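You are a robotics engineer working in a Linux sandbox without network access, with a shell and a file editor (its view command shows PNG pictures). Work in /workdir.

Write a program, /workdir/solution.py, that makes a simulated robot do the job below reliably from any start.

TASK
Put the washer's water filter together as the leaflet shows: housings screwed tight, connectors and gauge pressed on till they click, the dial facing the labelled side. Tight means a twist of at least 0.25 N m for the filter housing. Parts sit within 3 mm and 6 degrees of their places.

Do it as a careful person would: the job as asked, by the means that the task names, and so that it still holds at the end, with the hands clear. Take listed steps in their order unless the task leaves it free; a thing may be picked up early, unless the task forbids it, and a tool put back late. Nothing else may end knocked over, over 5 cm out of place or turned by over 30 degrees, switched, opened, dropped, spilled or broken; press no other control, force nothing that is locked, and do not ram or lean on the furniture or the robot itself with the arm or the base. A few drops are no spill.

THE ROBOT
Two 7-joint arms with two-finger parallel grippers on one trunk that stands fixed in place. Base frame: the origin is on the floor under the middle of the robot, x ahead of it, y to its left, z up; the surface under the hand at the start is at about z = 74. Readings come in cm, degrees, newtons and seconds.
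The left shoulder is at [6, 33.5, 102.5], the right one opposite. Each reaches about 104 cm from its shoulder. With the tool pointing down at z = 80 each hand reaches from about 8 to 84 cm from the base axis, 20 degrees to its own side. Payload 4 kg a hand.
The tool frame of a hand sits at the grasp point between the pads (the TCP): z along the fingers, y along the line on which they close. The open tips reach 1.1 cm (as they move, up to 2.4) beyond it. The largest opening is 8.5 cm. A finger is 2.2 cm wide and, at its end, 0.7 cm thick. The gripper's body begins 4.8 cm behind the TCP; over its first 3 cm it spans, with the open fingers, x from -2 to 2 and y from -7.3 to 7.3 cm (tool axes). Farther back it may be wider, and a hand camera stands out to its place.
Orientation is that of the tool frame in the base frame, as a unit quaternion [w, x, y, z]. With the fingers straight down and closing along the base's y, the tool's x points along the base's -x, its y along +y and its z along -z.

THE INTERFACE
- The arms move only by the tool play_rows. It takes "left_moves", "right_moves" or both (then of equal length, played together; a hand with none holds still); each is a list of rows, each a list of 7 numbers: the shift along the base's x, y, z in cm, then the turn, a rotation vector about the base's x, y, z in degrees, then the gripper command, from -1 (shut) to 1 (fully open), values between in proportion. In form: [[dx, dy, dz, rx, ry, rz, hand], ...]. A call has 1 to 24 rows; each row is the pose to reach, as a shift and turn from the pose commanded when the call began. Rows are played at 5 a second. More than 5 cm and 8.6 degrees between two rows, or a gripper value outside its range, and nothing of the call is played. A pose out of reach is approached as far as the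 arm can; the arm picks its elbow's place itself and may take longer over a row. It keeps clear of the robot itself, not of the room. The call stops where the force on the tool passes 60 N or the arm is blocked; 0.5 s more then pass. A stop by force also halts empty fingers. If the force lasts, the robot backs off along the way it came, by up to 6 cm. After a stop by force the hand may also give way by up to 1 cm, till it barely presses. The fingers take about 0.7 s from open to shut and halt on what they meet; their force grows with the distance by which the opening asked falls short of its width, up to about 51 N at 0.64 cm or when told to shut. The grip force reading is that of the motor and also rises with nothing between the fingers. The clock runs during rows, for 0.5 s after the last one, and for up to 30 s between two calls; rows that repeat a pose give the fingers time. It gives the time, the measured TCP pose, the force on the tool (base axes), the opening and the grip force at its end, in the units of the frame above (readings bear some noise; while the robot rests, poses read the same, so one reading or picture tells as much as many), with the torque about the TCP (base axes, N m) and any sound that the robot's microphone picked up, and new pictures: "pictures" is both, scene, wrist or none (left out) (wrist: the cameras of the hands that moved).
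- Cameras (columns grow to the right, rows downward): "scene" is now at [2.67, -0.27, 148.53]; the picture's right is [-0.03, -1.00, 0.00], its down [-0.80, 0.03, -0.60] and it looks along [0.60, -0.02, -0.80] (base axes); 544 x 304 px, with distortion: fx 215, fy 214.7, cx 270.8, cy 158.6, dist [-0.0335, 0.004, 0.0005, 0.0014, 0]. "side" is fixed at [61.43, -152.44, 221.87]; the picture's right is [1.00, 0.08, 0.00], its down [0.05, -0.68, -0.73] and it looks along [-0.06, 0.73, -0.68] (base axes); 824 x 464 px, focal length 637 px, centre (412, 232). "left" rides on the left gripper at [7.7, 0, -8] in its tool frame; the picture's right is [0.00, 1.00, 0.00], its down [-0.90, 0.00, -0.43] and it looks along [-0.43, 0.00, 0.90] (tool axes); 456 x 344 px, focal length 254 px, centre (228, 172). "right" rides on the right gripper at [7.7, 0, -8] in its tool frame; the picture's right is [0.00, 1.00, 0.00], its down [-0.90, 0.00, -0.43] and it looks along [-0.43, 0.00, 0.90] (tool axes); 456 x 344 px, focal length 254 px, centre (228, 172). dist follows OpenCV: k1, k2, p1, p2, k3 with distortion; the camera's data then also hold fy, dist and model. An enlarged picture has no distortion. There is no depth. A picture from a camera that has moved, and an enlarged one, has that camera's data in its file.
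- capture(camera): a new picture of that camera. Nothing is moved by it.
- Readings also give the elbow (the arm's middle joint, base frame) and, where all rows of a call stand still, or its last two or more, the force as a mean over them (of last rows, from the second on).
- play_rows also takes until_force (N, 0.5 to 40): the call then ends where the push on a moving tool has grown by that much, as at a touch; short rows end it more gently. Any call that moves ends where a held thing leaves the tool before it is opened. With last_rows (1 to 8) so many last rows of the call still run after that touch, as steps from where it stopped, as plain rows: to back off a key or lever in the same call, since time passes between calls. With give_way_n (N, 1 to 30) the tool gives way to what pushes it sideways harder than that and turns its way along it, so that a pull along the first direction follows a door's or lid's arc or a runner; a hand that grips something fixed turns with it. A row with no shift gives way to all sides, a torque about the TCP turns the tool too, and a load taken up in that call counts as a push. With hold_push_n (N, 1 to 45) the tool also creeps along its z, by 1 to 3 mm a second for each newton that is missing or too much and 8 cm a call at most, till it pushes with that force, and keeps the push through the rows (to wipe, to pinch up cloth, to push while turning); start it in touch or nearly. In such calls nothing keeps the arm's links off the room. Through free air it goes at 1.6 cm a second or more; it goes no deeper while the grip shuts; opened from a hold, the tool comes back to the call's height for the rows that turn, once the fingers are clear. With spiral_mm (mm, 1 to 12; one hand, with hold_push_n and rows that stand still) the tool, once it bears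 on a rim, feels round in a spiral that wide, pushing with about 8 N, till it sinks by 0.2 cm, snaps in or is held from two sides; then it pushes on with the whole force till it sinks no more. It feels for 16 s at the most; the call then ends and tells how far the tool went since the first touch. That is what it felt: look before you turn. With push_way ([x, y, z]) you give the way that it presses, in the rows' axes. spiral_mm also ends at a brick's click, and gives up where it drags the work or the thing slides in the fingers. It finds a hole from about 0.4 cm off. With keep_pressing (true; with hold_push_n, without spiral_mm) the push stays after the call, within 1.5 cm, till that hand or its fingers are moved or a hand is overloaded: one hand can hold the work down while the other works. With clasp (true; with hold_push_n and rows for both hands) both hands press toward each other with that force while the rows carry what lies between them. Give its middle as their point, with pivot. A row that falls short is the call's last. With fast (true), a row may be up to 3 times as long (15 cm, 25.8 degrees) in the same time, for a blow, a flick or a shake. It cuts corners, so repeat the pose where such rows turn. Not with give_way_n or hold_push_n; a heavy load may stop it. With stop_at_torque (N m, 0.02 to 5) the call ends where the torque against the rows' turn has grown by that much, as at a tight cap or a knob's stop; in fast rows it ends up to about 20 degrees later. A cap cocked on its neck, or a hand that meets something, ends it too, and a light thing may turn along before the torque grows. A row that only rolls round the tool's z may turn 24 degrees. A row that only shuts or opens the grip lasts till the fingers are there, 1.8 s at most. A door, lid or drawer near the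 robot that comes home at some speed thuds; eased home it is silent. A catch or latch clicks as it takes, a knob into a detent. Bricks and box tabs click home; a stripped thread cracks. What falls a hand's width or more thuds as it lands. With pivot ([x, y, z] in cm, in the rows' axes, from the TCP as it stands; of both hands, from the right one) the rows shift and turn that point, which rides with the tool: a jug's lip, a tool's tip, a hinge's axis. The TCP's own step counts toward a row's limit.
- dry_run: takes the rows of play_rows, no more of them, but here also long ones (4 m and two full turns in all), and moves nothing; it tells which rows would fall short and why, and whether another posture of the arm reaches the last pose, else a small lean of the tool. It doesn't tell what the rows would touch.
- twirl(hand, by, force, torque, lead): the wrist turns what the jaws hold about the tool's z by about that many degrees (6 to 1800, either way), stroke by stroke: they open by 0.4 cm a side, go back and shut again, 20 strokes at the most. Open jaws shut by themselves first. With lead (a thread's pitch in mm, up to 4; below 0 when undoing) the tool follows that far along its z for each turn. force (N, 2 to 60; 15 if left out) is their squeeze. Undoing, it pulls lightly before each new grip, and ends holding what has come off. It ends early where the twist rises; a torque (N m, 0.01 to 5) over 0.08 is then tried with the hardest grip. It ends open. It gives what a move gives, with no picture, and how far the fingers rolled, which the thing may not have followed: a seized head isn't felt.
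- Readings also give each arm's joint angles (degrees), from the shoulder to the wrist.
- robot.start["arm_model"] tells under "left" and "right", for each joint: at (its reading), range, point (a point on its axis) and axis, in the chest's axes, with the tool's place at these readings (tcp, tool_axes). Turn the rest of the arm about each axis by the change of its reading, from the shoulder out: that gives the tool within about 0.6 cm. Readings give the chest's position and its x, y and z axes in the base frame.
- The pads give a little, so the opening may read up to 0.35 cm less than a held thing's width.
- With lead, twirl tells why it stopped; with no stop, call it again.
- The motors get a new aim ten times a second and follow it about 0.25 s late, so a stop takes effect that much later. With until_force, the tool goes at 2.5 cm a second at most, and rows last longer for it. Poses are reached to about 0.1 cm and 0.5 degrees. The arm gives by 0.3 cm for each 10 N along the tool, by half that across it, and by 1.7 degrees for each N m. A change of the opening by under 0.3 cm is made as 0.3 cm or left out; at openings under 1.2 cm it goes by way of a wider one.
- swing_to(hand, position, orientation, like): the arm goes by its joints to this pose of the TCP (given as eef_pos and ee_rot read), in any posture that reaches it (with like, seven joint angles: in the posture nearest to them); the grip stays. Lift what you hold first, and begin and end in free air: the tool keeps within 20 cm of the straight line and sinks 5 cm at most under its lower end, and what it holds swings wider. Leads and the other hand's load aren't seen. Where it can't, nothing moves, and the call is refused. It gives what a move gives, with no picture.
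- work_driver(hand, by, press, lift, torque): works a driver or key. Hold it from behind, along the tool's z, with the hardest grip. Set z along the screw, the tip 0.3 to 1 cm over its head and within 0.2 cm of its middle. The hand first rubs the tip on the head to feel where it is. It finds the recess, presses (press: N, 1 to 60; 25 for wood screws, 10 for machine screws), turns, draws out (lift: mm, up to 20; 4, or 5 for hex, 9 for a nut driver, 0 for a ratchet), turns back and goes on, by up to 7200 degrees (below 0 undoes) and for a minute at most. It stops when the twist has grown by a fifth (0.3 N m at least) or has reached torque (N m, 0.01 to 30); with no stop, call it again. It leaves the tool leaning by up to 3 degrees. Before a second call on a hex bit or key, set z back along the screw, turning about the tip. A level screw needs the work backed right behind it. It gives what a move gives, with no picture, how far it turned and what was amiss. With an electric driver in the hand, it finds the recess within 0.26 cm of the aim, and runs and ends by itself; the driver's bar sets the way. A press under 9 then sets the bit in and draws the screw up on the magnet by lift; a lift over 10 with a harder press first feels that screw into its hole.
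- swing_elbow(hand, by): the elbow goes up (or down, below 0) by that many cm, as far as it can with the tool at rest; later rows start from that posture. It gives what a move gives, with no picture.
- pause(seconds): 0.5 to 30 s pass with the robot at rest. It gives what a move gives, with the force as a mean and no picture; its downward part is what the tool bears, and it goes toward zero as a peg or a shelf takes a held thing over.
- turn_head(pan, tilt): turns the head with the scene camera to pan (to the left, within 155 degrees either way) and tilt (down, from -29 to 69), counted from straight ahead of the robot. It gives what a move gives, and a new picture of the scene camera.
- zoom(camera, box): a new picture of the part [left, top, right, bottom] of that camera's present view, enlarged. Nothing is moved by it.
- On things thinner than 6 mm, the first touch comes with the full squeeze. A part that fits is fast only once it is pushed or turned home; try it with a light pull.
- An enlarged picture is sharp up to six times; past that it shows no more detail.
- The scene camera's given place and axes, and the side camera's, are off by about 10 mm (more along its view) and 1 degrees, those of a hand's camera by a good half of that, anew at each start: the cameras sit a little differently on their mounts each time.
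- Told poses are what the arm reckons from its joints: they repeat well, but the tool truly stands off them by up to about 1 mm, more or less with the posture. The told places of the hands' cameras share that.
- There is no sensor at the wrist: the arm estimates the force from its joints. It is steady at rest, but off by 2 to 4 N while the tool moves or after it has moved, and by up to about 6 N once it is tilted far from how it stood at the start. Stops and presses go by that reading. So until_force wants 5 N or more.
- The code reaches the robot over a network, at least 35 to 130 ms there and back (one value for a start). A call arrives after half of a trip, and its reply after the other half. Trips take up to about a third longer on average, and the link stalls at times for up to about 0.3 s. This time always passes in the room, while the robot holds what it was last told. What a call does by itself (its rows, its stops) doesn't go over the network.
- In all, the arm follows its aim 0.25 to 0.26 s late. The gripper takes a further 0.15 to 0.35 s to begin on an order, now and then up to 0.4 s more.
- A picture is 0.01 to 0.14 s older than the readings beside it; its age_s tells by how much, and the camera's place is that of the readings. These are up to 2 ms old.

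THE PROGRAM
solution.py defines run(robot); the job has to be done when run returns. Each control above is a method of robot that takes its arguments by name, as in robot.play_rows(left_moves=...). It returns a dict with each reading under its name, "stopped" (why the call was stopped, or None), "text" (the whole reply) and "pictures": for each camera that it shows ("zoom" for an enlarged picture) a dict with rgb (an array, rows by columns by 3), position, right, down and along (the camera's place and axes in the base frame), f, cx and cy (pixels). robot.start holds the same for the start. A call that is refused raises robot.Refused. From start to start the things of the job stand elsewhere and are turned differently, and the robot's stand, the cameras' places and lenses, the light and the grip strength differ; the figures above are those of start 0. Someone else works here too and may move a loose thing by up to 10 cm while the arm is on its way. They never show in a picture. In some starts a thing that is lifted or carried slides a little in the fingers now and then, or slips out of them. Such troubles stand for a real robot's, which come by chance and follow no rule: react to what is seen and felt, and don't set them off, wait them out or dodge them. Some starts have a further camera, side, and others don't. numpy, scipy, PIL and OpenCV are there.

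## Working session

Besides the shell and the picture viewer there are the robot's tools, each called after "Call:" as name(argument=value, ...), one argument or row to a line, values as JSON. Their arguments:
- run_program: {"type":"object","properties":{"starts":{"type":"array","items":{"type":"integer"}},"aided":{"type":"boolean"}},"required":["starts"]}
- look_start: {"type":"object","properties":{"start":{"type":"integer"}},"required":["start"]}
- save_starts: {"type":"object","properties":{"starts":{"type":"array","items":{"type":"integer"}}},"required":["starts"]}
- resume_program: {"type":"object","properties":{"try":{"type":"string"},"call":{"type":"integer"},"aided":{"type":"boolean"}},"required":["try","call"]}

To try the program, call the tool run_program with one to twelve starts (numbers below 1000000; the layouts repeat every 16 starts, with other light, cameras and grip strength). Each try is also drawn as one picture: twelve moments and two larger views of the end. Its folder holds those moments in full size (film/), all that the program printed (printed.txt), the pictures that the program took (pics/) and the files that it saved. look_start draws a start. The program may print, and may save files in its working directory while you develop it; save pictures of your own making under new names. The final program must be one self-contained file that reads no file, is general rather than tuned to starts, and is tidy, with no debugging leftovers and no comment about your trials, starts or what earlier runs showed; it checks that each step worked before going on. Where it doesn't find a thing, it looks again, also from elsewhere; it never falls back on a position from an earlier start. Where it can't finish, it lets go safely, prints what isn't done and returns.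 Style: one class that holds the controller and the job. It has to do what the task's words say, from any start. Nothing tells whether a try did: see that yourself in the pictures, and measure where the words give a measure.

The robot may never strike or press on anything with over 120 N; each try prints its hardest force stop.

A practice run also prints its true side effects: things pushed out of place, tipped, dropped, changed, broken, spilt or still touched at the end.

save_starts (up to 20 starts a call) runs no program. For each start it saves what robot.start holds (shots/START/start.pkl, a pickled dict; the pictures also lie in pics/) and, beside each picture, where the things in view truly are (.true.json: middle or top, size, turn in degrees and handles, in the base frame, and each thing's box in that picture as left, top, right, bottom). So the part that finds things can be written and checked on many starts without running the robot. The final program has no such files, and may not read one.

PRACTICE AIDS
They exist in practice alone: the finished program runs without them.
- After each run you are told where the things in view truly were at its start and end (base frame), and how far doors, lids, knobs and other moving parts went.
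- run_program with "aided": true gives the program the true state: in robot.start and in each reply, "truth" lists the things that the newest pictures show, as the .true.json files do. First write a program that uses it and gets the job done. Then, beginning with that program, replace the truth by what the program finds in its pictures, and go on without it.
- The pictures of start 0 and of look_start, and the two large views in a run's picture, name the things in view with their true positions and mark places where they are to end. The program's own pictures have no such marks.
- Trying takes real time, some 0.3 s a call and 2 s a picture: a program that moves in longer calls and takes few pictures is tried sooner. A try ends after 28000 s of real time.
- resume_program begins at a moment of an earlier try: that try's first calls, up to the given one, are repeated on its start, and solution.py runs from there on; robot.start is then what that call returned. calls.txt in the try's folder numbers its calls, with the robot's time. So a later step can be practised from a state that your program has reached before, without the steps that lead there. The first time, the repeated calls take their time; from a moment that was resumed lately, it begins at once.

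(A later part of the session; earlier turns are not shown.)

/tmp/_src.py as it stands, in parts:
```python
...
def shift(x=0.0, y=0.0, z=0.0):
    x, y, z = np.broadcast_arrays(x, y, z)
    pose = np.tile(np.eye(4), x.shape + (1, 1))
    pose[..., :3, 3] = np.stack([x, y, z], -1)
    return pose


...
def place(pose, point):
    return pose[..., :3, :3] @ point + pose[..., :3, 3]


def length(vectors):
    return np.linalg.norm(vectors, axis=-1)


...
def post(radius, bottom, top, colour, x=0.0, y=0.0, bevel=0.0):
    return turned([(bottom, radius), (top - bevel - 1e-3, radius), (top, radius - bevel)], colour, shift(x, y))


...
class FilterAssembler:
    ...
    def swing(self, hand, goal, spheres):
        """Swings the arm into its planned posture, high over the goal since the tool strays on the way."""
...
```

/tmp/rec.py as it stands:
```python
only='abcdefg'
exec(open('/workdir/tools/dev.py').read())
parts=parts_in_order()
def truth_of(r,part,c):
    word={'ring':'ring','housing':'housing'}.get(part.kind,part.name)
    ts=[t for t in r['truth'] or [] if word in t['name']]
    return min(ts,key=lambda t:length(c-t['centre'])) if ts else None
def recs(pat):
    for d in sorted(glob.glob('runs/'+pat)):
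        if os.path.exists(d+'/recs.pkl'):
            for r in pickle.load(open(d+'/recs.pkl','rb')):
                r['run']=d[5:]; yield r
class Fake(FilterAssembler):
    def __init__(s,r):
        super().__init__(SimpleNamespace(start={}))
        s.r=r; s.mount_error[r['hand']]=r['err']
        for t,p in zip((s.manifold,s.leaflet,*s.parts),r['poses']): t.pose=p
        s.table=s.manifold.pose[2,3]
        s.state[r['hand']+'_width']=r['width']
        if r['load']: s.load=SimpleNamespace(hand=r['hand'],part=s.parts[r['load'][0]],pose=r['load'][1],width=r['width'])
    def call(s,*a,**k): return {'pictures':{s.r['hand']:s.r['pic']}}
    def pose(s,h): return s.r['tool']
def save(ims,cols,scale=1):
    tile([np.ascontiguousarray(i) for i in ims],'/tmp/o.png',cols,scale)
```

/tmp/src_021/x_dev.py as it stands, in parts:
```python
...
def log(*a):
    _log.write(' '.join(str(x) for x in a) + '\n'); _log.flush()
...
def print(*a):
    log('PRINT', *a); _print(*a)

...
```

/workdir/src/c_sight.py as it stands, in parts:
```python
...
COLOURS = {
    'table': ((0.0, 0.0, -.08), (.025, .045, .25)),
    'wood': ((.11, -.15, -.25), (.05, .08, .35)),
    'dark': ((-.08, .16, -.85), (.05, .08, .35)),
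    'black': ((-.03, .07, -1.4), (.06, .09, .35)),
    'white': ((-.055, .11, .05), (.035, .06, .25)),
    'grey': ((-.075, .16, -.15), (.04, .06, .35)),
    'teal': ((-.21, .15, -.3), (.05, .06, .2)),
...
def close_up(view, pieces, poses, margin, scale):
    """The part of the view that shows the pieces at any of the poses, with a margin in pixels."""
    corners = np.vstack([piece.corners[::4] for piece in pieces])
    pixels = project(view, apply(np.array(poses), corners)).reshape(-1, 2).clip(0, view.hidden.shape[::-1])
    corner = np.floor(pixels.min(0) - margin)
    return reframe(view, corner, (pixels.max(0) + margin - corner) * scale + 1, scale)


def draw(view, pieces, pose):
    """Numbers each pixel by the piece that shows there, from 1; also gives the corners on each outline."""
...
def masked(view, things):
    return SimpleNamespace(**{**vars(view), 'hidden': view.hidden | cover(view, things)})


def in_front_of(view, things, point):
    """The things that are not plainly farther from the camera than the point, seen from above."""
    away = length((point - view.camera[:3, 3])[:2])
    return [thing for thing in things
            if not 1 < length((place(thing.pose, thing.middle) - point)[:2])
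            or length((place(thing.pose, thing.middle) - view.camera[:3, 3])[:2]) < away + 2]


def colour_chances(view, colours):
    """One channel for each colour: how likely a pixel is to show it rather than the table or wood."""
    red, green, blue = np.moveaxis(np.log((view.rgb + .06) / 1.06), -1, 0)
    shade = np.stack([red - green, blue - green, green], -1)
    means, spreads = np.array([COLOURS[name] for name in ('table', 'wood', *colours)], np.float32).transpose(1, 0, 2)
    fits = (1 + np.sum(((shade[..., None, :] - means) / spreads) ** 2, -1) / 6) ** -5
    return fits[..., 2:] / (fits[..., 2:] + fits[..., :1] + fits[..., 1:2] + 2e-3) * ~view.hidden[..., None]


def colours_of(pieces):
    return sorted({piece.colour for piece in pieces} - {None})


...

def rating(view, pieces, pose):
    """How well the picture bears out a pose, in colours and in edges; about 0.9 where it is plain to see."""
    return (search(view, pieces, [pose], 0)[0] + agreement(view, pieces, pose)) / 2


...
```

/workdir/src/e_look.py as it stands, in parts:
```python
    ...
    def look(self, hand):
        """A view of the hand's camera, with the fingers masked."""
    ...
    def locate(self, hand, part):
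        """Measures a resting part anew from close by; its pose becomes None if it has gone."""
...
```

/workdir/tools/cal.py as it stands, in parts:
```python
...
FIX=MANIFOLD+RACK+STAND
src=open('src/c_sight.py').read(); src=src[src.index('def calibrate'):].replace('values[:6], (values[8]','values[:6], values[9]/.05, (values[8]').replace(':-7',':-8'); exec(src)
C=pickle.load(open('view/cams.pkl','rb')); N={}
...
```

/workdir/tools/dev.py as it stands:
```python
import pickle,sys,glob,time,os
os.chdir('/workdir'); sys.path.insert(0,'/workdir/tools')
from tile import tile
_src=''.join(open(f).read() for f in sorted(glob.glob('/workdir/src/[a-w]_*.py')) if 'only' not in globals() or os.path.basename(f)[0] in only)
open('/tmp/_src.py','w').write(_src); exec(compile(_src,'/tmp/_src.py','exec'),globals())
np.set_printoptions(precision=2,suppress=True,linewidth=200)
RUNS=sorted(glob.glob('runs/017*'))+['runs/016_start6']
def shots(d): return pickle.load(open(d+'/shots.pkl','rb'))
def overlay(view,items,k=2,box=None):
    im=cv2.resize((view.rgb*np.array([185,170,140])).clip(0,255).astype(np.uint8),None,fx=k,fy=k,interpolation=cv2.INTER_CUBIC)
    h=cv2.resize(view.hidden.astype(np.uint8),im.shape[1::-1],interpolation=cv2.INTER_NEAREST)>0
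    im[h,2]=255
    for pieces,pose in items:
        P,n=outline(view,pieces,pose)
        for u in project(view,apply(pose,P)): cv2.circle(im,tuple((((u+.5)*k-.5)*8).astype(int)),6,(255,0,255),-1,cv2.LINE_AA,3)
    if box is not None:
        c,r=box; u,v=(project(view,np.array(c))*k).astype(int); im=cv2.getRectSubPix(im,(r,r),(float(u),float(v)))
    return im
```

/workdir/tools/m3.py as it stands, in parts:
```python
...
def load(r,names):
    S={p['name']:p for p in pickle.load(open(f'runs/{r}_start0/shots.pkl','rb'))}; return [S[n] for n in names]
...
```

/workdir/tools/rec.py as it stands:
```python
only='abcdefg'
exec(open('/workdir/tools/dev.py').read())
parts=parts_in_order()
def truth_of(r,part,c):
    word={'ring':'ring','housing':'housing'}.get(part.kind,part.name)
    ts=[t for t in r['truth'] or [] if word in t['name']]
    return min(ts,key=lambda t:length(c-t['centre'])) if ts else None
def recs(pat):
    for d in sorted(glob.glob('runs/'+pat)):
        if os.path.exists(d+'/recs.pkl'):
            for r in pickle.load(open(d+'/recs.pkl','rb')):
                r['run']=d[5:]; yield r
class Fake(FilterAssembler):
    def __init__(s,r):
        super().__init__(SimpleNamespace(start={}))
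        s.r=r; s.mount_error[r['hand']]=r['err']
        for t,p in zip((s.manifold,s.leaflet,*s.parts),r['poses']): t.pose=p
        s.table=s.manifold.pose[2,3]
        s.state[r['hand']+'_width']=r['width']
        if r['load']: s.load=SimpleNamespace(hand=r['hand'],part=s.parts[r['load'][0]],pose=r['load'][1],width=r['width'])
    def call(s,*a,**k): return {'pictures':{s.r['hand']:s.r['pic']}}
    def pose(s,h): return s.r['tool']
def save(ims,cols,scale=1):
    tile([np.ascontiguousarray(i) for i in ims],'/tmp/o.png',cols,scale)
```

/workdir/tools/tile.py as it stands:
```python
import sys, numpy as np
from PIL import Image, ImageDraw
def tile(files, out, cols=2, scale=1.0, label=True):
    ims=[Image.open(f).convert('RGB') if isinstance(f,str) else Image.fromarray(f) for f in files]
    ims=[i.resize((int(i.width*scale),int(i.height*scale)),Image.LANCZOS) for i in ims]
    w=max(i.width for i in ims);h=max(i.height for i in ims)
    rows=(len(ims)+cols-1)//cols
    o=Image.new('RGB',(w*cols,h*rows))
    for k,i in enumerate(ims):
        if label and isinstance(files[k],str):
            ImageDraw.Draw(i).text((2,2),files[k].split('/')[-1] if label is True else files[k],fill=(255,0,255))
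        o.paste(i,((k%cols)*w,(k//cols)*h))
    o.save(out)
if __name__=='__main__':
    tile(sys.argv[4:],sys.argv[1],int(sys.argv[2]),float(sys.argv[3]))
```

```bash
cd /workdir && cat > /tmp/v.py <<'E'
exec(open('/workdir/tools/rec.py').read())
import collections
S=collections.defaultdict(list); ims=[]
for r in recs('021_start*'):
    if r['tag'].startswith('locate') or r['tag'].startswith('inspect'):
        nm=r['tag'].split(' ',1)[1]; f=Fake(r); part=[p for p in f.parts if p.name==nm][0]
        if part.kind!='cartridge': continue
        t=[t for t in r['truth'] if nm in t['name']]
        if not t or t[0]['tilt']>5: continue
        P=shift(*t[0]['centre'])@shift(z=-4); v=f.look(r['hand']); L=draw(v,part.pieces,P)[0]*~v.hidden
        lg=np.log((v.rgb+.06)/1.06); sh=np.stack([lg[...,0]-lg[...,1],lg[...,2]-lg[...,1],lg[...,1]],-1)
        for k in (2,3):
            m=cv2.erode((L==k).astype(np.uint8),np.ones((5,5)))>0
            if m.sum()>30: S[nm,k].append(np.median(sh[m],0))
        if 'sed' in nm and len(ims)<12: ims.append(overlay(v,[],1,(t[0]['centre'],200)))
for k in sorted(S): x=np.array(S[k]); print(k,len(x),x.mean(0),x.std(0),x.min(0),x.max(0))
V=pickle.load(open('view/heads.pkl','rb')); F=pickle.load(open('view/found.pkl','rb')); S=collections.defaultdict(list)
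for d in V:
    v=V[d][0]; lg=np.log((v.rgb+.06)/1.06); sh=np.stack([lg[...,0]-lg[...,1],lg[...,2]-lg[...,1],lg[...,1]],-1)
    for part,P in zip(parts[3:6],F[d][5:8]):
        if P is None: continue
        L=draw(v,part.pieces,P)[0]
        for k in (2,3):
            m=cv2.erode((L==k).astype(np.uint8),np.ones((5,5)))>0
            if m.sum()>30: S[part.name,k].append(np.median(sh[m],0))
        if 'sed' in part.name and len(ims)<18: v.hidden[:]=False; ims.append(overlay(v,[],1,(place(P,part.middle),200)))
for k in sorted(S): x=np.array(S[k]); print('head',k,len(x),x.mean(0),x.std(0),x.min(0),x.max(0))
save(ims,6)
E
python /tmp/v.py
```

```text
('carbon cartridge', 2) 24 [-0.03  0.09 -1.3 ] [0.03 0.06 0.14] [-0.08 -0.05 -1.51] [ 0.03  0.16 -0.96]
('carbon cartridge', 3) 27 [-0.1   0.19 -0.01] [0.01 0.01 0.09] [-0.11  0.16 -0.31] [-0.07  0.21  0.12]
('resin cartridge', 2) 19 [ 0.35 -0.67 -0.59] [0.02 0.05 0.14] [ 0.3  -0.75 -0.95] [ 0.38 -0.57 -0.36]
('resin cartridge', 3) 21 [-0.1   0.19  0.  ] [0.   0.01 0.09] [-0.1   0.17 -0.24] [-0.09  0.21  0.13]
('sediment cartridge', 2) 19 [-0.03  0.07 -0.13] [0.03 0.05 0.17] [-0.07 -0.02 -0.35] [0.01 0.14 0.19]
('sediment cartridge', 3) 23 [-0.1   0.19 -0.04] [0.01 0.01 0.1 ] [-0.11  0.18 -0.34] [-0.08  0.21  0.08]
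head ('carbon cartridge', 2) 13 [-0.06  0.14 -1.11] [0.01 0.01 0.05] [-0.07  0.11 -1.22] [-0.05  0.16 -1.04]
head ('carbon cartridge', 3) 13 [-0.1   0.2  -0.06] [0.   0.01 0.04] [-0.1   0.18 -0.15] [-0.09  0.21 -0.01]
head ('resin cartridge', 2) 13 [ 0.3  -0.63 -0.34] [0.01 0.02 0.07] [ 0.29 -0.66 -0.53] [ 0.32 -0.6  -0.26]
head ('resin cartridge', 3) 13 [-0.1   0.19 -0.03] [0.   0.01 0.04] [-0.1   0.18 -0.14] [-0.09  0.21  0.04]
head ('sediment cartridge', 2) 13 [-0.06  0.12  0.03] [0.01 0.02 0.08] [-0.07  0.09 -0.1 ] [-0.04  0.14  0.14]
head ('sediment cartridge', 3) 13 [-0.1   0.19 -0.05] [0.01 0.01 0.06] [-0.1   0.18 -0.13] [-0.08  0.21  0.04]
```

View /tmp/o.png

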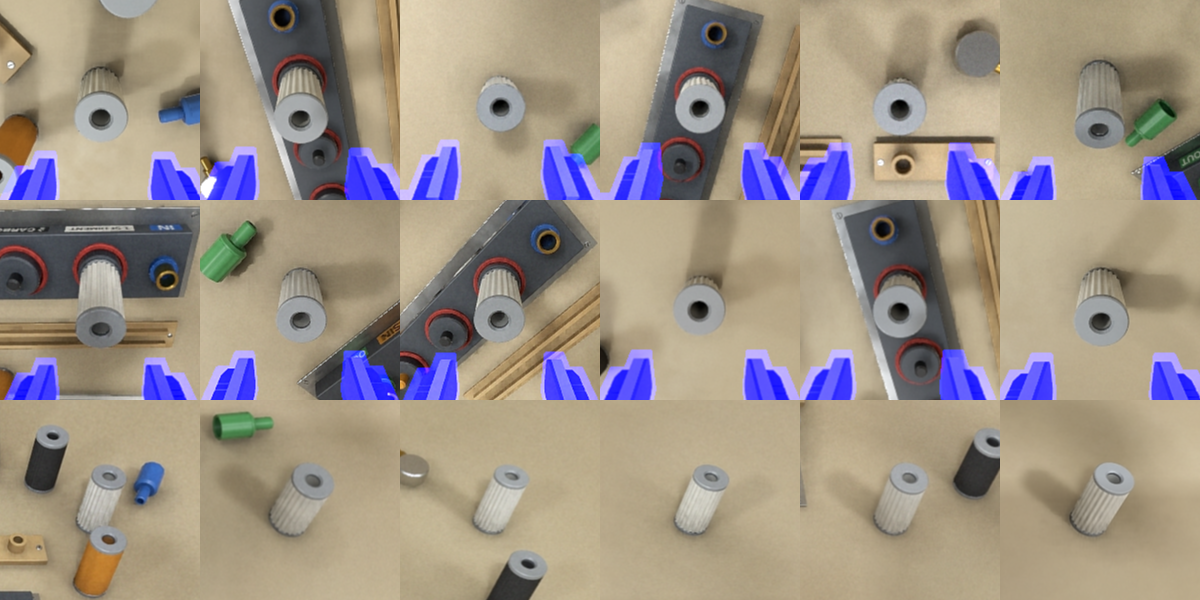

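```bash
cd /workdir && python - <<'E'
p='src/c_sight.py'; s=open(p).read()
s=s.replace('''def colour_chances(view, colours):
    """One channel for each colour: how likely a pixel is to show it rather than the table or wood."""
    red, green, blue = np.moveaxis(np.log((view.rgb + .06) / 1.06), -1, 0)
    shade = np.stack([red - green, blue - green, green], -1)
    means, spreads = np.array([COLOURS[name] for name in ('table', 'wood', *colours)], np.float32).transpose(1, 0, 2)
    fits = (1 + np.sum(((shade[..., None, :] - means) / spreads) ** 2, -1) / 6) ** -5
''','''def colour_misses(rgb, colours):
    """One channel for each colour: the square of how many spreads a pixel lies off it."""
    red, green, blue = np.moveaxis(np.log((rgb + .06) / 1.06), -1, 0)
    shade = np.stack([red - green, blue - green, green], -1)
    means, spreads = np.array([COLOURS[name] for name in colours], np.float32).transpose(1, 0, 2)
    return np.sum(((shade[..., None, :] - means) / spreads) ** 2, -1)


def colour_chances(view, colours):
    """One channel for each colour: how likely a pixel is to show it rather than the table or wood."""
    fits = (1 + colour_misses(view.rgb, ('table', 'wood', *colours)) / 6) ** -5
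''')
s=s.replace('''def rating(view''','''def colour_faults(view, pieces, pose):
    """For each colour of which enough shows: by how many spreads even its truer pixels lie off it."""
    view = close_up(view, pieces, [pose], 2, 1)
    labels, faults = draw(view, pieces, pose)[0] * ~view.hidden, {}
    for colour in colours_of(pieces):
        area = np.isin(labels, [k + 1 for k, piece in enumerate(pieces) if piece.colour == colour])
        if area.sum() > 25:
            faults[colour] = np.sqrt(np.percentile(colour_misses(view.rgb[area], [colour]), 30))
    return faults


def rating(view''')
s=s.replace("""    'grey': ((-.075, .16, -.15), (.04, .06, .35)),""","""    'cream': ((-.04, .09, -.04), (.035, .06, .22)),
    'grey': ((-.085, .17, -.15), (.04, .06, .35)),""") if False else s
open(p,'w').write(s)
E
cat > /tmp/v.py <<'E'
exec(open('/workdir/tools/rec.py').read())
import collections,re
S=collections.defaultdict(list); FA=[]
R=list(recs('021_start*'))
for i,r in enumerate(R):
    if i%2!=int(sys.argv[1]): continue
    if r['tag'].startswith('locate'):
        nm=r['tag'].split(' ',1)[1]; f=Fake(r); k=[p.name for p in f.parts].index(nm); part=f.parts[k]
        part.pose=R[i]['poses'][2+k]
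        if part.pose is None: continue
        f.locate(r['hand'],part); P=part.pose
        if P is None: continue
        c=place(P,part.middle); t=truth_of(r,part,c); v=f.look(r['hand']); cf=colour_faults(v,part.pieces,P)
        if t is None or length(c-t['centre'])>1.2: print('false',r['run'],r['call'],nm,c,{a:round(float(b),1) for a,b in cf.items()}); continue
        for a,b in cf.items(): S[part.kind,a].append(b)
        if part.kind=='cartridge':
            for o in f.parts[3:6]:
                if o is not part: S['wrong',nm[:3]+' as '+o.name[:3]].append(max(colour_faults(v,o.pieces,P).values()))
    if r['tag'].startswith('inspect'):
        nm=r['tag'].split(' ',1)[1]; f=Fake(r); part=[p for p in f.parts if p.name==nm][0]; P=f.manifold.pose@part.seat
        c=place(P,part.middle); t=truth_of(r,part,c)
        if t is None or length(c-t['centre'])>.3 or part.kind=='gauge': continue
        v=f.look(r['hand']); seat=P
        beside = [o for o in f.parts if o.pose is not None and abs(o.pose[1, 3] - seat[1, 3]) > 1]
        boss = [SimpleNamespace(pieces=[post(2.2, 1.6, 1.65, None)], pose=seat)] * (part.kind == 'ring')
        v = masked(v, in_front_of(v, beside, seat[:3, 3]) + boss)
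        for a,b in colour_faults(v,part.pieces,P).items(): S['seated '+part.kind,a].append(b)
if sys.argv[1]=='0':
  V=pickle.load(open('view/heads.pkl','rb')); F=pickle.load(open('view/found.pkl','rb'))
  for d in V:
    for part,P in zip(parts,F[d][2:]):
        if P is not None:
            for a,b in colour_faults(V[d][0],part.pieces,P).items(): S['head '+part.kind,a].append(b)
pickle.dump(dict(S),open(f'/tmp/S{sys.argv[1]}.pkl','wb'))
E
python /tmp/v.py 0 & python /tmp/v.py 1; wait; python - <<'E'
import pickle,numpy as np
a,b=[pickle.load(open(f'/tmp/S{k}.pkl','rb')) for k in (0,1)]
for k in sorted(set(a)|set(b)): x=np.sort(a.get(k,[])+b.get(k,[])); print(k,len(x),'min %.1f med %.1f'%(x[0],np.median(x)),'top',x[-3:].round(1))
E
```

```text
false 021_start10 145 carbon cartridge [57.83 -0.25 80.18] {'black': 2.7, 'grey': 2.6}
false 021_start10 181 carbon cartridge [67.01 13.06 75.88] {'black': 4.1, 'grey': 1.4}
false 021_start10 203 carbon cartridge [57.85  0.04 80.18] {'black': 2.4, 'grey': 2.6}
false 021_start10 243 carbon cartridge [57.89 -0.32 80.18] {'black': 2.4, 'grey': 2.7}
false 021_start9 182 housing of the sediment stage [54.99 21.05 78.82] {'teal': 0.7, 'white': 0.6}
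false 021_start9 288 housing of the resin stage [40.06 -6.88 78.81] {'teal': 0.7, 'white': 0.6}
false 021_start9 395 inlet connector [ 88.27 -43.03  75.36] {'blue': 0.9}
false 021_start9 469 outlet connector [ 59.99 -42.11  76.99] {'green': 0.9}
false 021_start10 125 sediment cartridge [ 69.28 -29.34  77.99] {'grey': 1.0, 'white': 3.0}
false 021_start10 153 carbon cartridge [67.01 13.06 75.88] {'black': 4.1, 'grey': 1.4}
false 021_start10 175 carbon cartridge [57.85 -0.41 80.18] {'black': 2.4, 'grey': 2.8}
false 021_start10 249 carbon cartridge [67.03 13.05 75.88] {'black': 4.1, 'grey': 1.4}
false 021_start10 271 carbon cartridge [57.45  0.16 80.53] {'black': 2.4, 'grey': 2.5}
false 021_start13 403 gauge [ 65.35 -24.04  76.15] {'brass': 1.3}
false 021_start9 229 housing of the carbon stage [74.63 18.52 76.8 ] {'teal': 0.9, 'white': 1.1}
false 021_start9 246 housing of the carbon stage [45.05  6.95 78.81] {'teal': 0.8, 'white': 0.6}
false 021_start9 336 strainer [82.1   3.53 74.68] {'yellow': 1.0}
false 021_start9 352 strainer [65.07 21.34 75.59] {'yellow': 0.8}
false 021_start9 398 inlet connector [ 88.25 -43.01  75.36] {'blue': 0.7}
false 021_start9 416 inlet connector [44.95  6.86 75.36] {'blue': 0.6}
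false 021_start9 433 inlet connector [45.19  7.1  76.99] {'blue': 1.8}
false 021_start9 501 gauge [ 50.08 -35.04  74.94] {'brass': 1.3}
('cartridge', 'black') 12 min 0.5 med 1.1 top [1.4 1.7 1.7]
('cartridge', 'grey') 36 min 0.6 med 0.9 top [1.2 1.3 1.3]
('cartridge', 'orange') 12 min 0.5 med 0.8 top [1.1 1.2 1.3]
('cartridge', 'white') 12 min 0.4 med 1.2 top [2.  2.1 2.9]
('connector', 'blue') 25 min 0.6 med 0.9 top [1.2 1.2 1.6]
('connector', 'green') 26 min 0.6 med 0.9 top [1.2 1.2 1.3]
('gauge', 'brass') 16 min 0.3 med 0.9 top [1.7 3.  3.3]
('head cartridge', 'black') 13 min 0.7 med 1.2 top [1.2 1.3 1.4]
('head cartridge', 'grey') 39 min 0.4 med 0.9 top [1.1 1.1 1.1]
('head cartridge', 'orange') 13 min 0.3 med 0.8 top [1.  1.  1.1]
('head cartridge', 'white') 13 min 0.4 med 0.5 top [0.6 0.6 0.7]
('head connector', 'blue') 13 min 0.6 med 0.9 top [1.  1.1 1.5]
('head connector', 'green') 13 min 0.6 med 0.8 top [0.9 1.  1.1]
('head gauge', 'brass') 13 min 0.4 med 1.0 top [1.2 1.2 1.2]
('head housing', 'teal') 39 min 0.3 med 0.7 top [1.  1.  1.1]
('head housing', 'white') 39 min 0.5 med 0.9 top [1.2 1.3 1.4]
('head ring', 'red') 39 min 0.4 med 0.6 top [0.7 0.7 0.7]
('head strainer', 'yellow') 13 min 0.8 med 0.9 top [1.2 2.  2.2]
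('housing', 'teal') 70 min 0.5 med 0.8 top [1.3 1.3 1.4]
('housing', 'white') 70 min 0.4 med 0.7 top [1.2 1.2 1.3]
('ring', 'red') 36 min 0.4 med 0.6 top [1. 1. 1.]
('seated cartridge', 'black') 11 min 0.5 med 0.8 top [1.8 2.  2. ]
('seated cartridge', 'grey') 33 min 0.6 med 1.0 top [1.2 1.2 1.4]
('seated cartridge', 'orange') 11 min 0.5 med 0.7 top [0.9 1.  1.8]
('seated cartridge', 'white') 11 min 0.4 med 0.7 top [1.5 2.  2.1]
('seated connector', 'blue') 11 min 0.6 med 0.8 top [0.8 0.9 0.9]
('seated connector', 'green') 10 min 0.7 med 0.9 top [0.9 1.  1. ]
('seated housing', 'teal') 31 min 1.2 med 1.6 top [1.7 1.8 1.9]
('seated housing', 'white') 31 min 0.8 med 1.3 top [1.9 2.  2.1]
('seated ring', 'red') 58 min 0.7 med 1.4 top [1.7 1.8 1.8]
('seated strainer', 'yellow') 11 min 0.4 med 0.9 top [1.1 1.2 1.8]
('strainer', 'yellow') 21 min 0.5 med 1.0 top [2.3 2.4 2.6]
('wrong', 'car as res') 12 min 6.5 med 7.1 top [7.4 7.5 7.8]
('wrong', 'car as sed') 12 min 3.8 med 5.5 top [6.5 6.6 6.9]
('wrong', 'res as car') 12 min 6.5 med 9.3 top [ 9.8  9.9 10.3]
('wrong', 'res as sed') 12 min 11.3 med 15.7 top [16.2 16.3 17.4]
('wrong', 'sed as car') 12 min 2.8 med 3.3 top [3.4 3.5 4. ]
('wrong', 'sed as res') 12 min 6.4 med 7.1 top [7.5 7.7 7.9]
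```

```bash
cd /workdir && cat > /tmp/v.py <<'E'
exec(open('/workdir/tools/rec.py').read())
import collections
S=collections.defaultdict(list); ims=[]
for r in recs('021_start*'):
    for t in r['truth']:
        if 'strainer' in t['name'] or 'cartridge' in t['name']:
            k=(r['run'][9:],t['name'][:5]); v=int(round(t['tilt']/30)*30)
            if not S[k] or S[k][-1]!=v: S[k].append(v)
    if r['run'][9:] in('4','15','2') and 'strainer' in r['tag']:
        t=[t for t in r['truth'] if 'strainer' in t['name']][0]; f=Fake(r); v=f.look(r['hand']); v.hidden[:]=False
        im=overlay(v,[],3,(t['centre'],200)); cv2.putText(im,f"{r['run'][9:]} {r['call']} {r['tag'][:4]} t{t['tilt']}",(3,14),0,.5,(255,255,255)); ims.append(im)
print({k:v for k,v in S.items() if len(v)>1 or v[0]!=0}); print(len(ims)); save(ims[:32],8)
E
python /tmp/v.py
```

```text
{('10', 'sedim'): [0, 90], ('15', 'mesh '): [90, 0], ('2', 'mesh '): [90, 180], ('4', 'mesh '): [90, 180, 90, 180, 90, 0], ('6', 'mesh '): [0, 30, 60, 90, 0], ('9', 'resin'): [0, 90, 180]}
27
```

View /tmp/o.png

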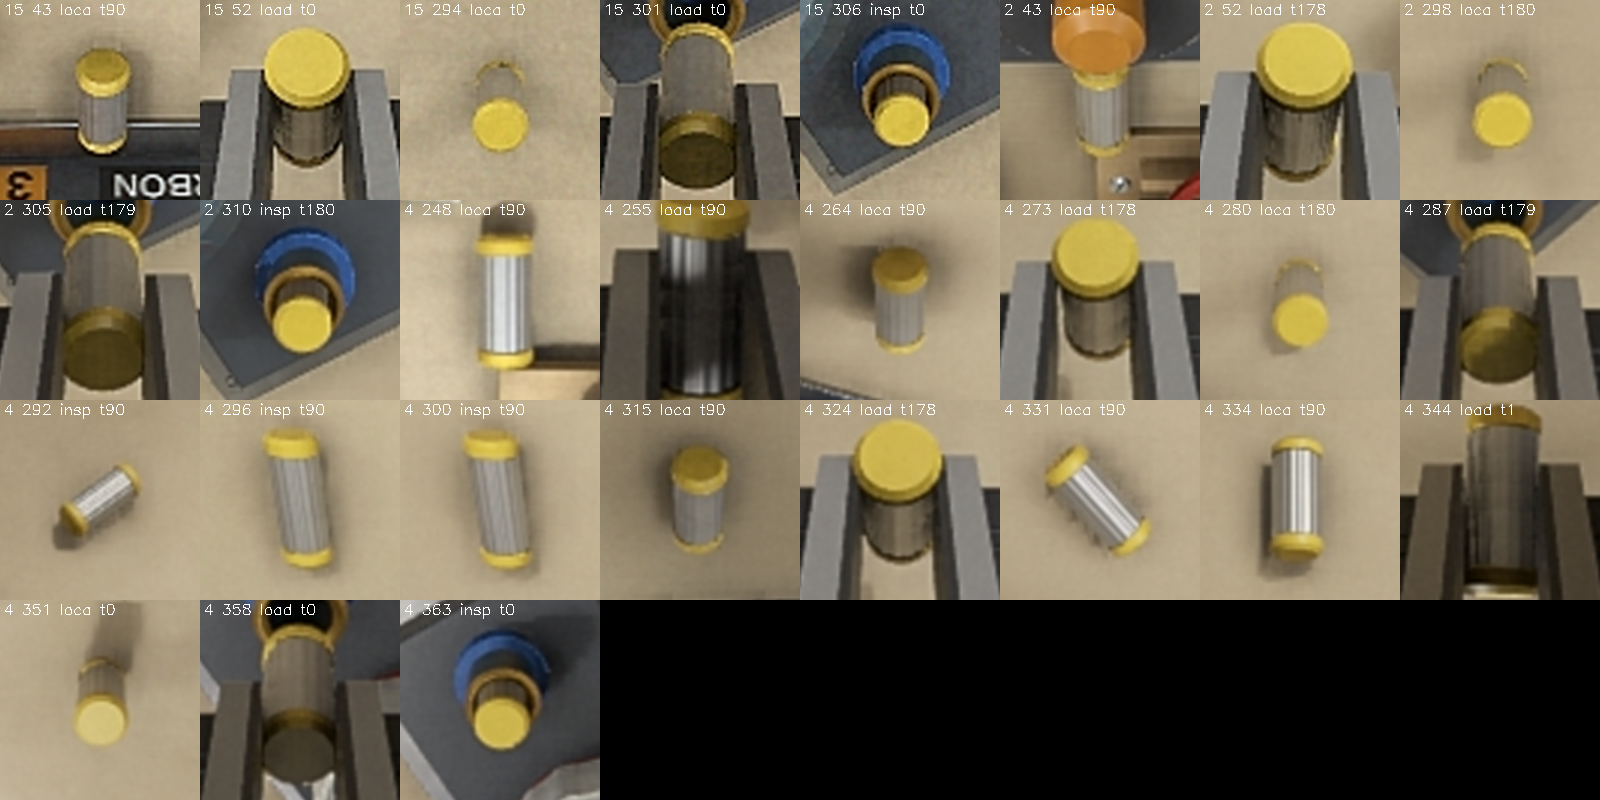

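```bash
cd /workdir && ls view exp | head -80 | tr '\n' ' '; cat > /tmp/v.py <<'E'
exec(open('/workdir/tools/dev.py').read())
ims=[]
for d in RUNS:
    for i,s in enumerate(shots(d)):
        t=s.get('target')
        if t and 'strainer' in t['name'] and s['name']!='full' and (t['tilt']>20 or len(ims)<1): print(d,i,s['name'],t,s['f']); ims.append(s['rgb'])
print([ (i,s['name'],s['rgb'].shape) for i,s in enumerate(shots(RUNS[0]))][:20])
tile(ims[:4],'/tmp/o.png',4,1)
E
python /tmp/v.py
```

```text
exp: e1.py e10.py e11.py e12.py e2.py e3.py e4.py e5.py e6.py e7.py e8.py e9.py kin.py lib.py tw.py x_data.py  view: P.pkl P2.pkl a.png b.png cams.pkl cams2.pkl found.pkl heads.pkl pos.pkl stat.pkl runs/017_start16 34 mesh strainer {'name': 'mesh strainer', 'centre': [49.5, -31.3, 75.6], 'size': [1.4, 1.4, 3.2], 'yaw': 34.0, 'tilt': 0, 'foot_top_z': [74.0, 77.2]} 860.6
runs/017_start18 19 mesh strainer {'name': 'mesh strainer', 'centre': [68.2, -16.2, 74.7], 'size': [1.4, 1.4, 3.2], 'yaw': 91.0, 'tilt': 90, 'foot_top_z': [73.9, 75.5]} 858.0
runs/017_start20 24 mesh strainer {'name': 'mesh strainer', 'centre': [76.2, -9.9, 74.7], 'size': [1.4, 1.4, 3.2], 'yaw': 91.0, 'tilt': 90, 'foot_top_z': [73.9, 75.5]} 866.5
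runs/017_start31 11 mesh strainer {'name': 'mesh strainer', 'centre': [54.1, -11.2, 74.7], 'size': [1.4, 1.4, 3.2], 'yaw': -90.0, 'tilt': 90, 'foot_top_z': [73.7, 75.7]} 856.8
[(0, 'head', (304, 544, 3)), (1, 'tile00', (307, 544, 3)), (2, 'tile01', (307, 544, 3)), (3, 'tile02', (307, 544, 3)), (4, 'tile10', (307, 544, 3)), (5, 'tile11', (307, 544, 3)), (6, 'tile12', (307, 544, 3)), (7, 'leaflet', (307, 544, 3)), (8, 'cal0', (344, 456, 3)), (9, 'cal1', (344, 456, 3)), (10, 'cal2', (344, 456, 3)), (11, 'cal3', (344, 456, 3)), (12, 'pressure gauge', (344, 456, 3)), (13, 'full', (344, 456, 3)), (14, 'filter housing', (344, 456, 3)), (15, 'full', (344, 456, 3)), (16, 'filter housing', (344, 456, 3)), (17, 'full', (344, 456, 3)), (18, 'filter housing', (344, 456, 3)), (19, 'full', (344, 456, 3))]
```

View /tmp/o.png

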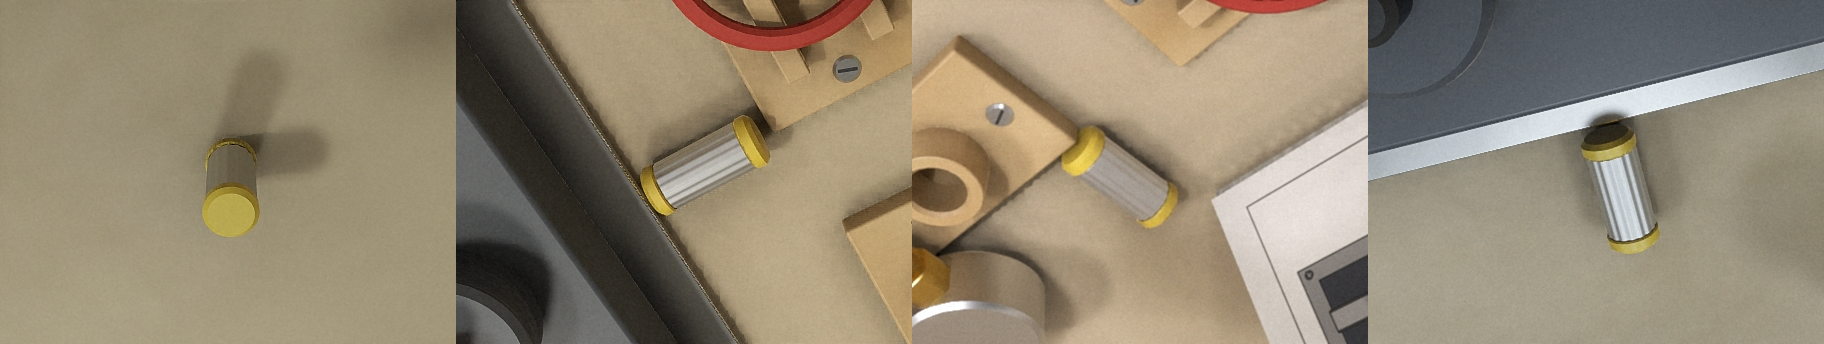

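```bash
cd /workdir && cat > /tmp/v.py <<'E'
exec(open('/workdir/tools/dev.py').read())
ims=[]
for d,i,c in (('runs/017_start18',19,(250,165)),('runs/017_start20',24,(207,177)),('runs/017_start31',11,(254,188))):
    s=shots(d)[i]; ims.append(cv2.resize(cv2.getRectSubPix(s['rgb'],(160,160),c),None,fx=3.4,fy=3.4,interpolation=cv2.INTER_CUBIC))
tile(ims,'/tmp/o.png',3,1)
E
python /tmp/v.py; ls runs/00* | head -60 | tr '\n' ' '; grep -l -i leaflet exp/*.py; ls pics | head -30
```

```text
runs/002_start0: calls.txt film film.png pics printed.txt solution.py z_l1.png z_l2.png z_leaf.png z_leaf1.png z_leaf2.png z_leaf3.png z_leaf4.png z_mani.png z_r1.png z_r2.png z_s1.png  runs/003_start0: calls.txt film film.png fing_0.png fing_4.png fing_open.png gauge1.png m0.png m0a.png m0b.png m1.png m1a.png m1b.png m2.png m2a.png m2b.png m3.png m3a.png m3b.png m4.png m4a.png m4b.png m5.png m5a.png m5b.png out1.png pics printed.txt shots.pkl solution.py str1.png  runs/004_start0: calls.txt film film.png l0.png l0b1.png l0b2.png l0h1.png exp/x_data.py
```

View /tmp/o.png

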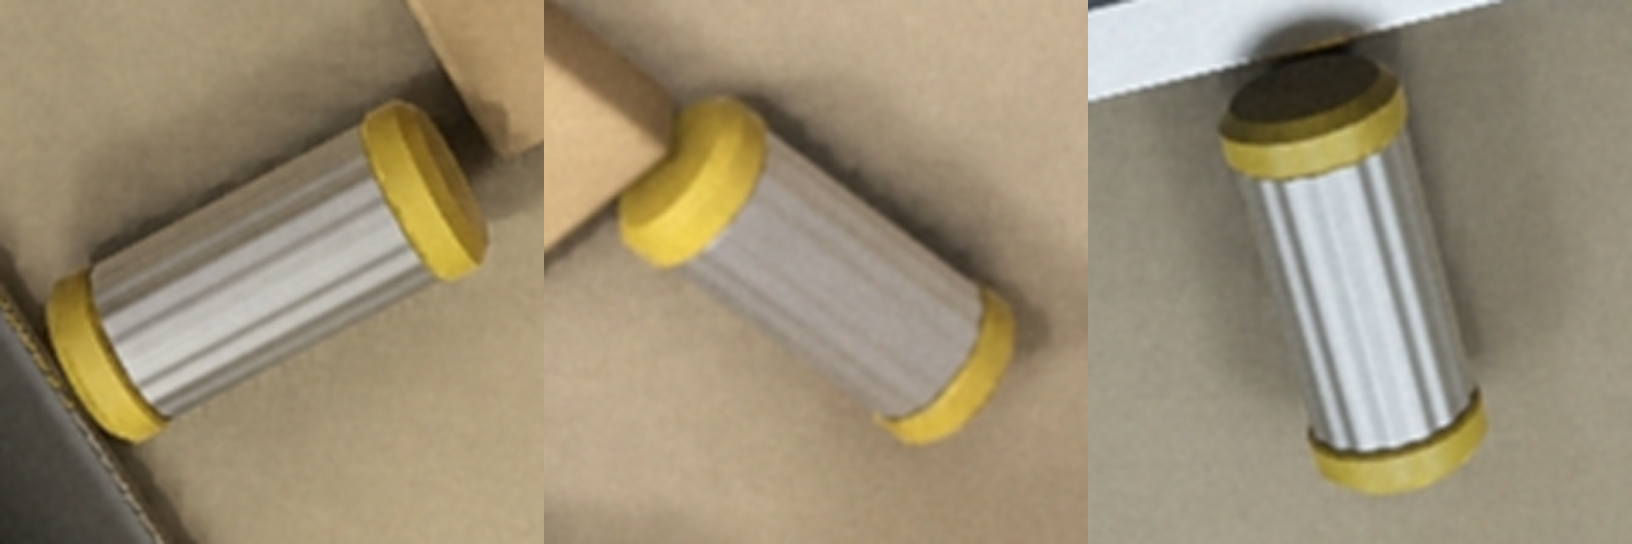

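```bash
cd /workdir && python -c "
import sys; sys.path.insert(0,'tools')
from tile import tile
from PIL import Image; import numpy as np
tile([np.array(Image.open(f'runs/002_start0/z_leaf{k}.png').convert('RGB')) for k in (1,2,3,4)],'/tmp/o.png',2,1.3)"
```

```text
(no output)
```

View /tmp/o.png

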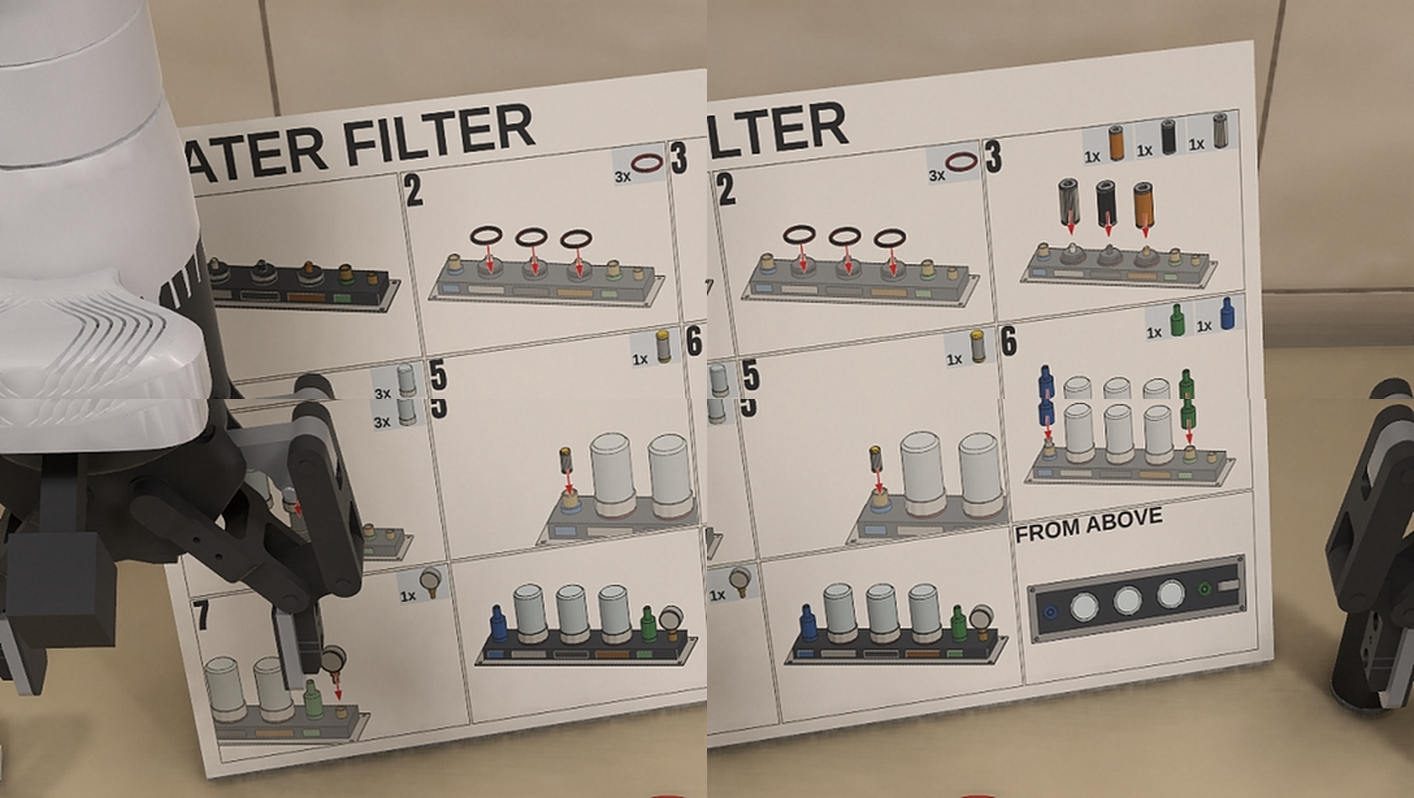

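```bash
cd /workdir && mkdir -p bak/022a && cp src/* bak/022a/
cat > solution.py <<'E'
import numpy as np
def run(robot):
    s=robot.start; print(s['left_eef_pos'],s['left_force'])
    for k in range(2):
        r=robot.play_rows(left_moves=[[0,0,0,0,0,0,-1]]*10,hold_push_n=45,push_way=[0,0,-1],pictures='none')
        print(r['time_s'],r['left_eef_pos'],r['left_force'],r['left_wrist_torque'],r['stopped'],[l for l in r['text'].split('\n') if 'heard' in l])
        if 'heard' in r['text']: break
E
```

```text
(no output)
```

Call:
resume_program(
  try="021_start5",
  call=318,
)

```text
start 5: the program ran to its end; ended at 821 s after 2 calls; force stops 0; side effects: ut filter inlet is still touched; picture: runs/022_start5/film.png
truly, at the start (base frame, cm): sealing ring middle [67.5, 20.7, 75.4], turned -90.0 degrees; sediment cartridge middle [42.6, -11.7, 78.0], turned -28.0 degrees; sealing ring middle [67.5, 12.0, 75.4], turned -90.0 degrees; carbon cartridge middle [62.1, -29.6, 78.0], turned -25.0 degrees; sealing ring middle [67.5, 3.3, 75.4], turned -90.0 degrees; resin cartridge middle [59.3, -21.5, 78.0], turned 100.0 degrees; mesh strainer middle [47.3, -6.1, 75.6], turned -65.0 degrees; filter housing middle [39.2, 24.8, 76.8], turned -10.0 degrees; filter housing middle [57.7, 51.5, 76.8], turned 87.0 degrees; filter housing middle [61.6, 38.0, 76.8], turned 106.0 degrees; inlet connector middle [82.5, -18.3, 75.4], turned -145.0 degrees; outlet connector middle [41.7, 3.6, 75.4], turned -90.0 degrees; pressure gauge middle [77.7, -0.2, 75.0], turned -1.0 degrees
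truly, at the end (base frame, cm): sealing ring middle [56.0, 15.2, 76.9], turned -103.0 degrees; sediment cartridge middle [56.0, 15.2, 82.3], turned -14.0 degrees; sealing ring middle [55.9, 7.0, 76.9], turned -87.0 degrees; carbon cartridge middle [56.0, 7.0, 82.3], turned -40.0 degrees; sealing ring middle [56.0, -1.2, 76.9], turned -88.0 degrees; resin cartridge middle [56.0, -1.2, 82.3], turned 101.0 degrees; mesh strainer middle [56.0, 21.6, 79.1], turned -5.0 degrees; filter housing middle [56.0, -1.2, 82.0], turned 89.0 degrees; filter housing middle [56.0, 15.2, 82.0], turned 103.0 degrees; filter housing middle [56.0, 7.0, 82.0], turned -122.0 degrees; inlet connector middle [56.1, 21.7, 80.8], turned 81.0 degrees; outlet connector middle [41.7, 3.6, 75.4], turned -90.0 degrees; pressure gauge middle [77.7, -0.2, 75.0], turned -1.0 degrees; leaflet middle [93.0, 15.5, 87.3], turned -89.0 degrees
[56.2, 21.84, 84.39] [-9.7, -7.8, 8.2]
818.1 [56.29, 21.93, 84.09] [-16.8, -2.4, 44.3] [0.21, 0.9, 0.04] None []
820.7 [56.28, 21.93, 84.07] [-17.0, -3.5, 44.5] [0.21, 0.85, 0.04] None []
```

```bash
cd /workdir && cat > solution.py <<'E'
import numpy as np
def run(robot):
    def show(r): print(r['time_s'],r['left_eef_pos'],r['left_force'],r['left_wrist_torque'],r['stopped'],[l for l in r['text'].split('\n') if 'heard' in l]); return r
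    s=robot.start
    r=show(robot.play_rows(left_moves=[[0,0,0,0,0,0,-1]]*15,hold_push_n=45,give_way_n=3,push_way=[0,0,-1],pictures='none'))
    if 'heard' in r['text']: return
    r=show(robot.play_rows(left_moves=[[0,0,0,0,0,0,-1]]*15,hold_push_n=45,give_way_n=1,push_way=[0,0,-1],pictures='none'))
E
```

```text
(no output)
```

Call:
resume_program(
  try="021_start5",
  call=318,
)

```text
start 5: the program ran to its end; ended at 819 s after 1 calls; force stops 0; side effects: ut filter inlet is still touched; picture: runs/023_start5/film.png
truly, at the start (base frame, cm): sealing ring middle [67.5, 20.7, 75.4], turned -90.0 degrees; sediment cartridge middle [42.6, -11.7, 78.0], turned -28.0 degrees; sealing ring middle [67.5, 12.0, 75.4], turned -90.0 degrees; carbon cartridge middle [62.1, -29.6, 78.0], turned -25.0 degrees; sealing ring middle [67.5, 3.3, 75.4], turned -90.0 degrees; resin cartridge middle [59.3, -21.5, 78.0], turned 100.0 degrees; mesh strainer middle [47.3, -6.1, 75.6], turned -65.0 degrees; filter housing middle [39.2, 24.8, 76.8], turned -10.0 degrees; filter housing middle [57.7, 51.5, 76.8], turned 87.0 degrees; filter housing middle [61.6, 38.0, 76.8], turned 106.0 degrees; inlet connector middle [82.5, -18.3, 75.4], turned -145.0 degrees; outlet connector middle [41.7, 3.6, 75.4], turned -90.0 degrees; pressure gauge middle [77.7, -0.2, 75.0], turned -1.0 degrees
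truly, at the end (base frame, cm): sealing ring middle [56.0, 15.2, 76.9], turned -103.0 degrees; sediment cartridge middle [56.0, 15.2, 82.3], turned -14.0 degrees; carbon cartridge middle [56.0, 7.0, 82.3], turned -40.0 degrees; resin cartridge middle [56.0, -1.2, 82.3], turned 101.0 degrees; filter housing middle [56.0, -1.2, 82.0], turned 89.0 degrees; filter housing middle [56.0, 15.2, 82.0], turned 103.0 degrees; filter housing middle [56.0, 7.0, 82.0], turned -122.0 degrees; inlet connector middle [56.0, 21.6, 80.5], turned 82.0 degrees; outlet connector middle [41.7, 3.6, 75.4], turned -90.0 degrees; pressure gauge middle [77.7, -0.2, 75.0], turned -1.0 degrees; leaflet middle [93.0, 15.5, 87.3], turned -89.0 degrees
819.1 [56.04, 21.67, 83.74] [-1.3, -0.4, 44.0] [0.05, 0.68, 0.06] None ['heard: snap']
```

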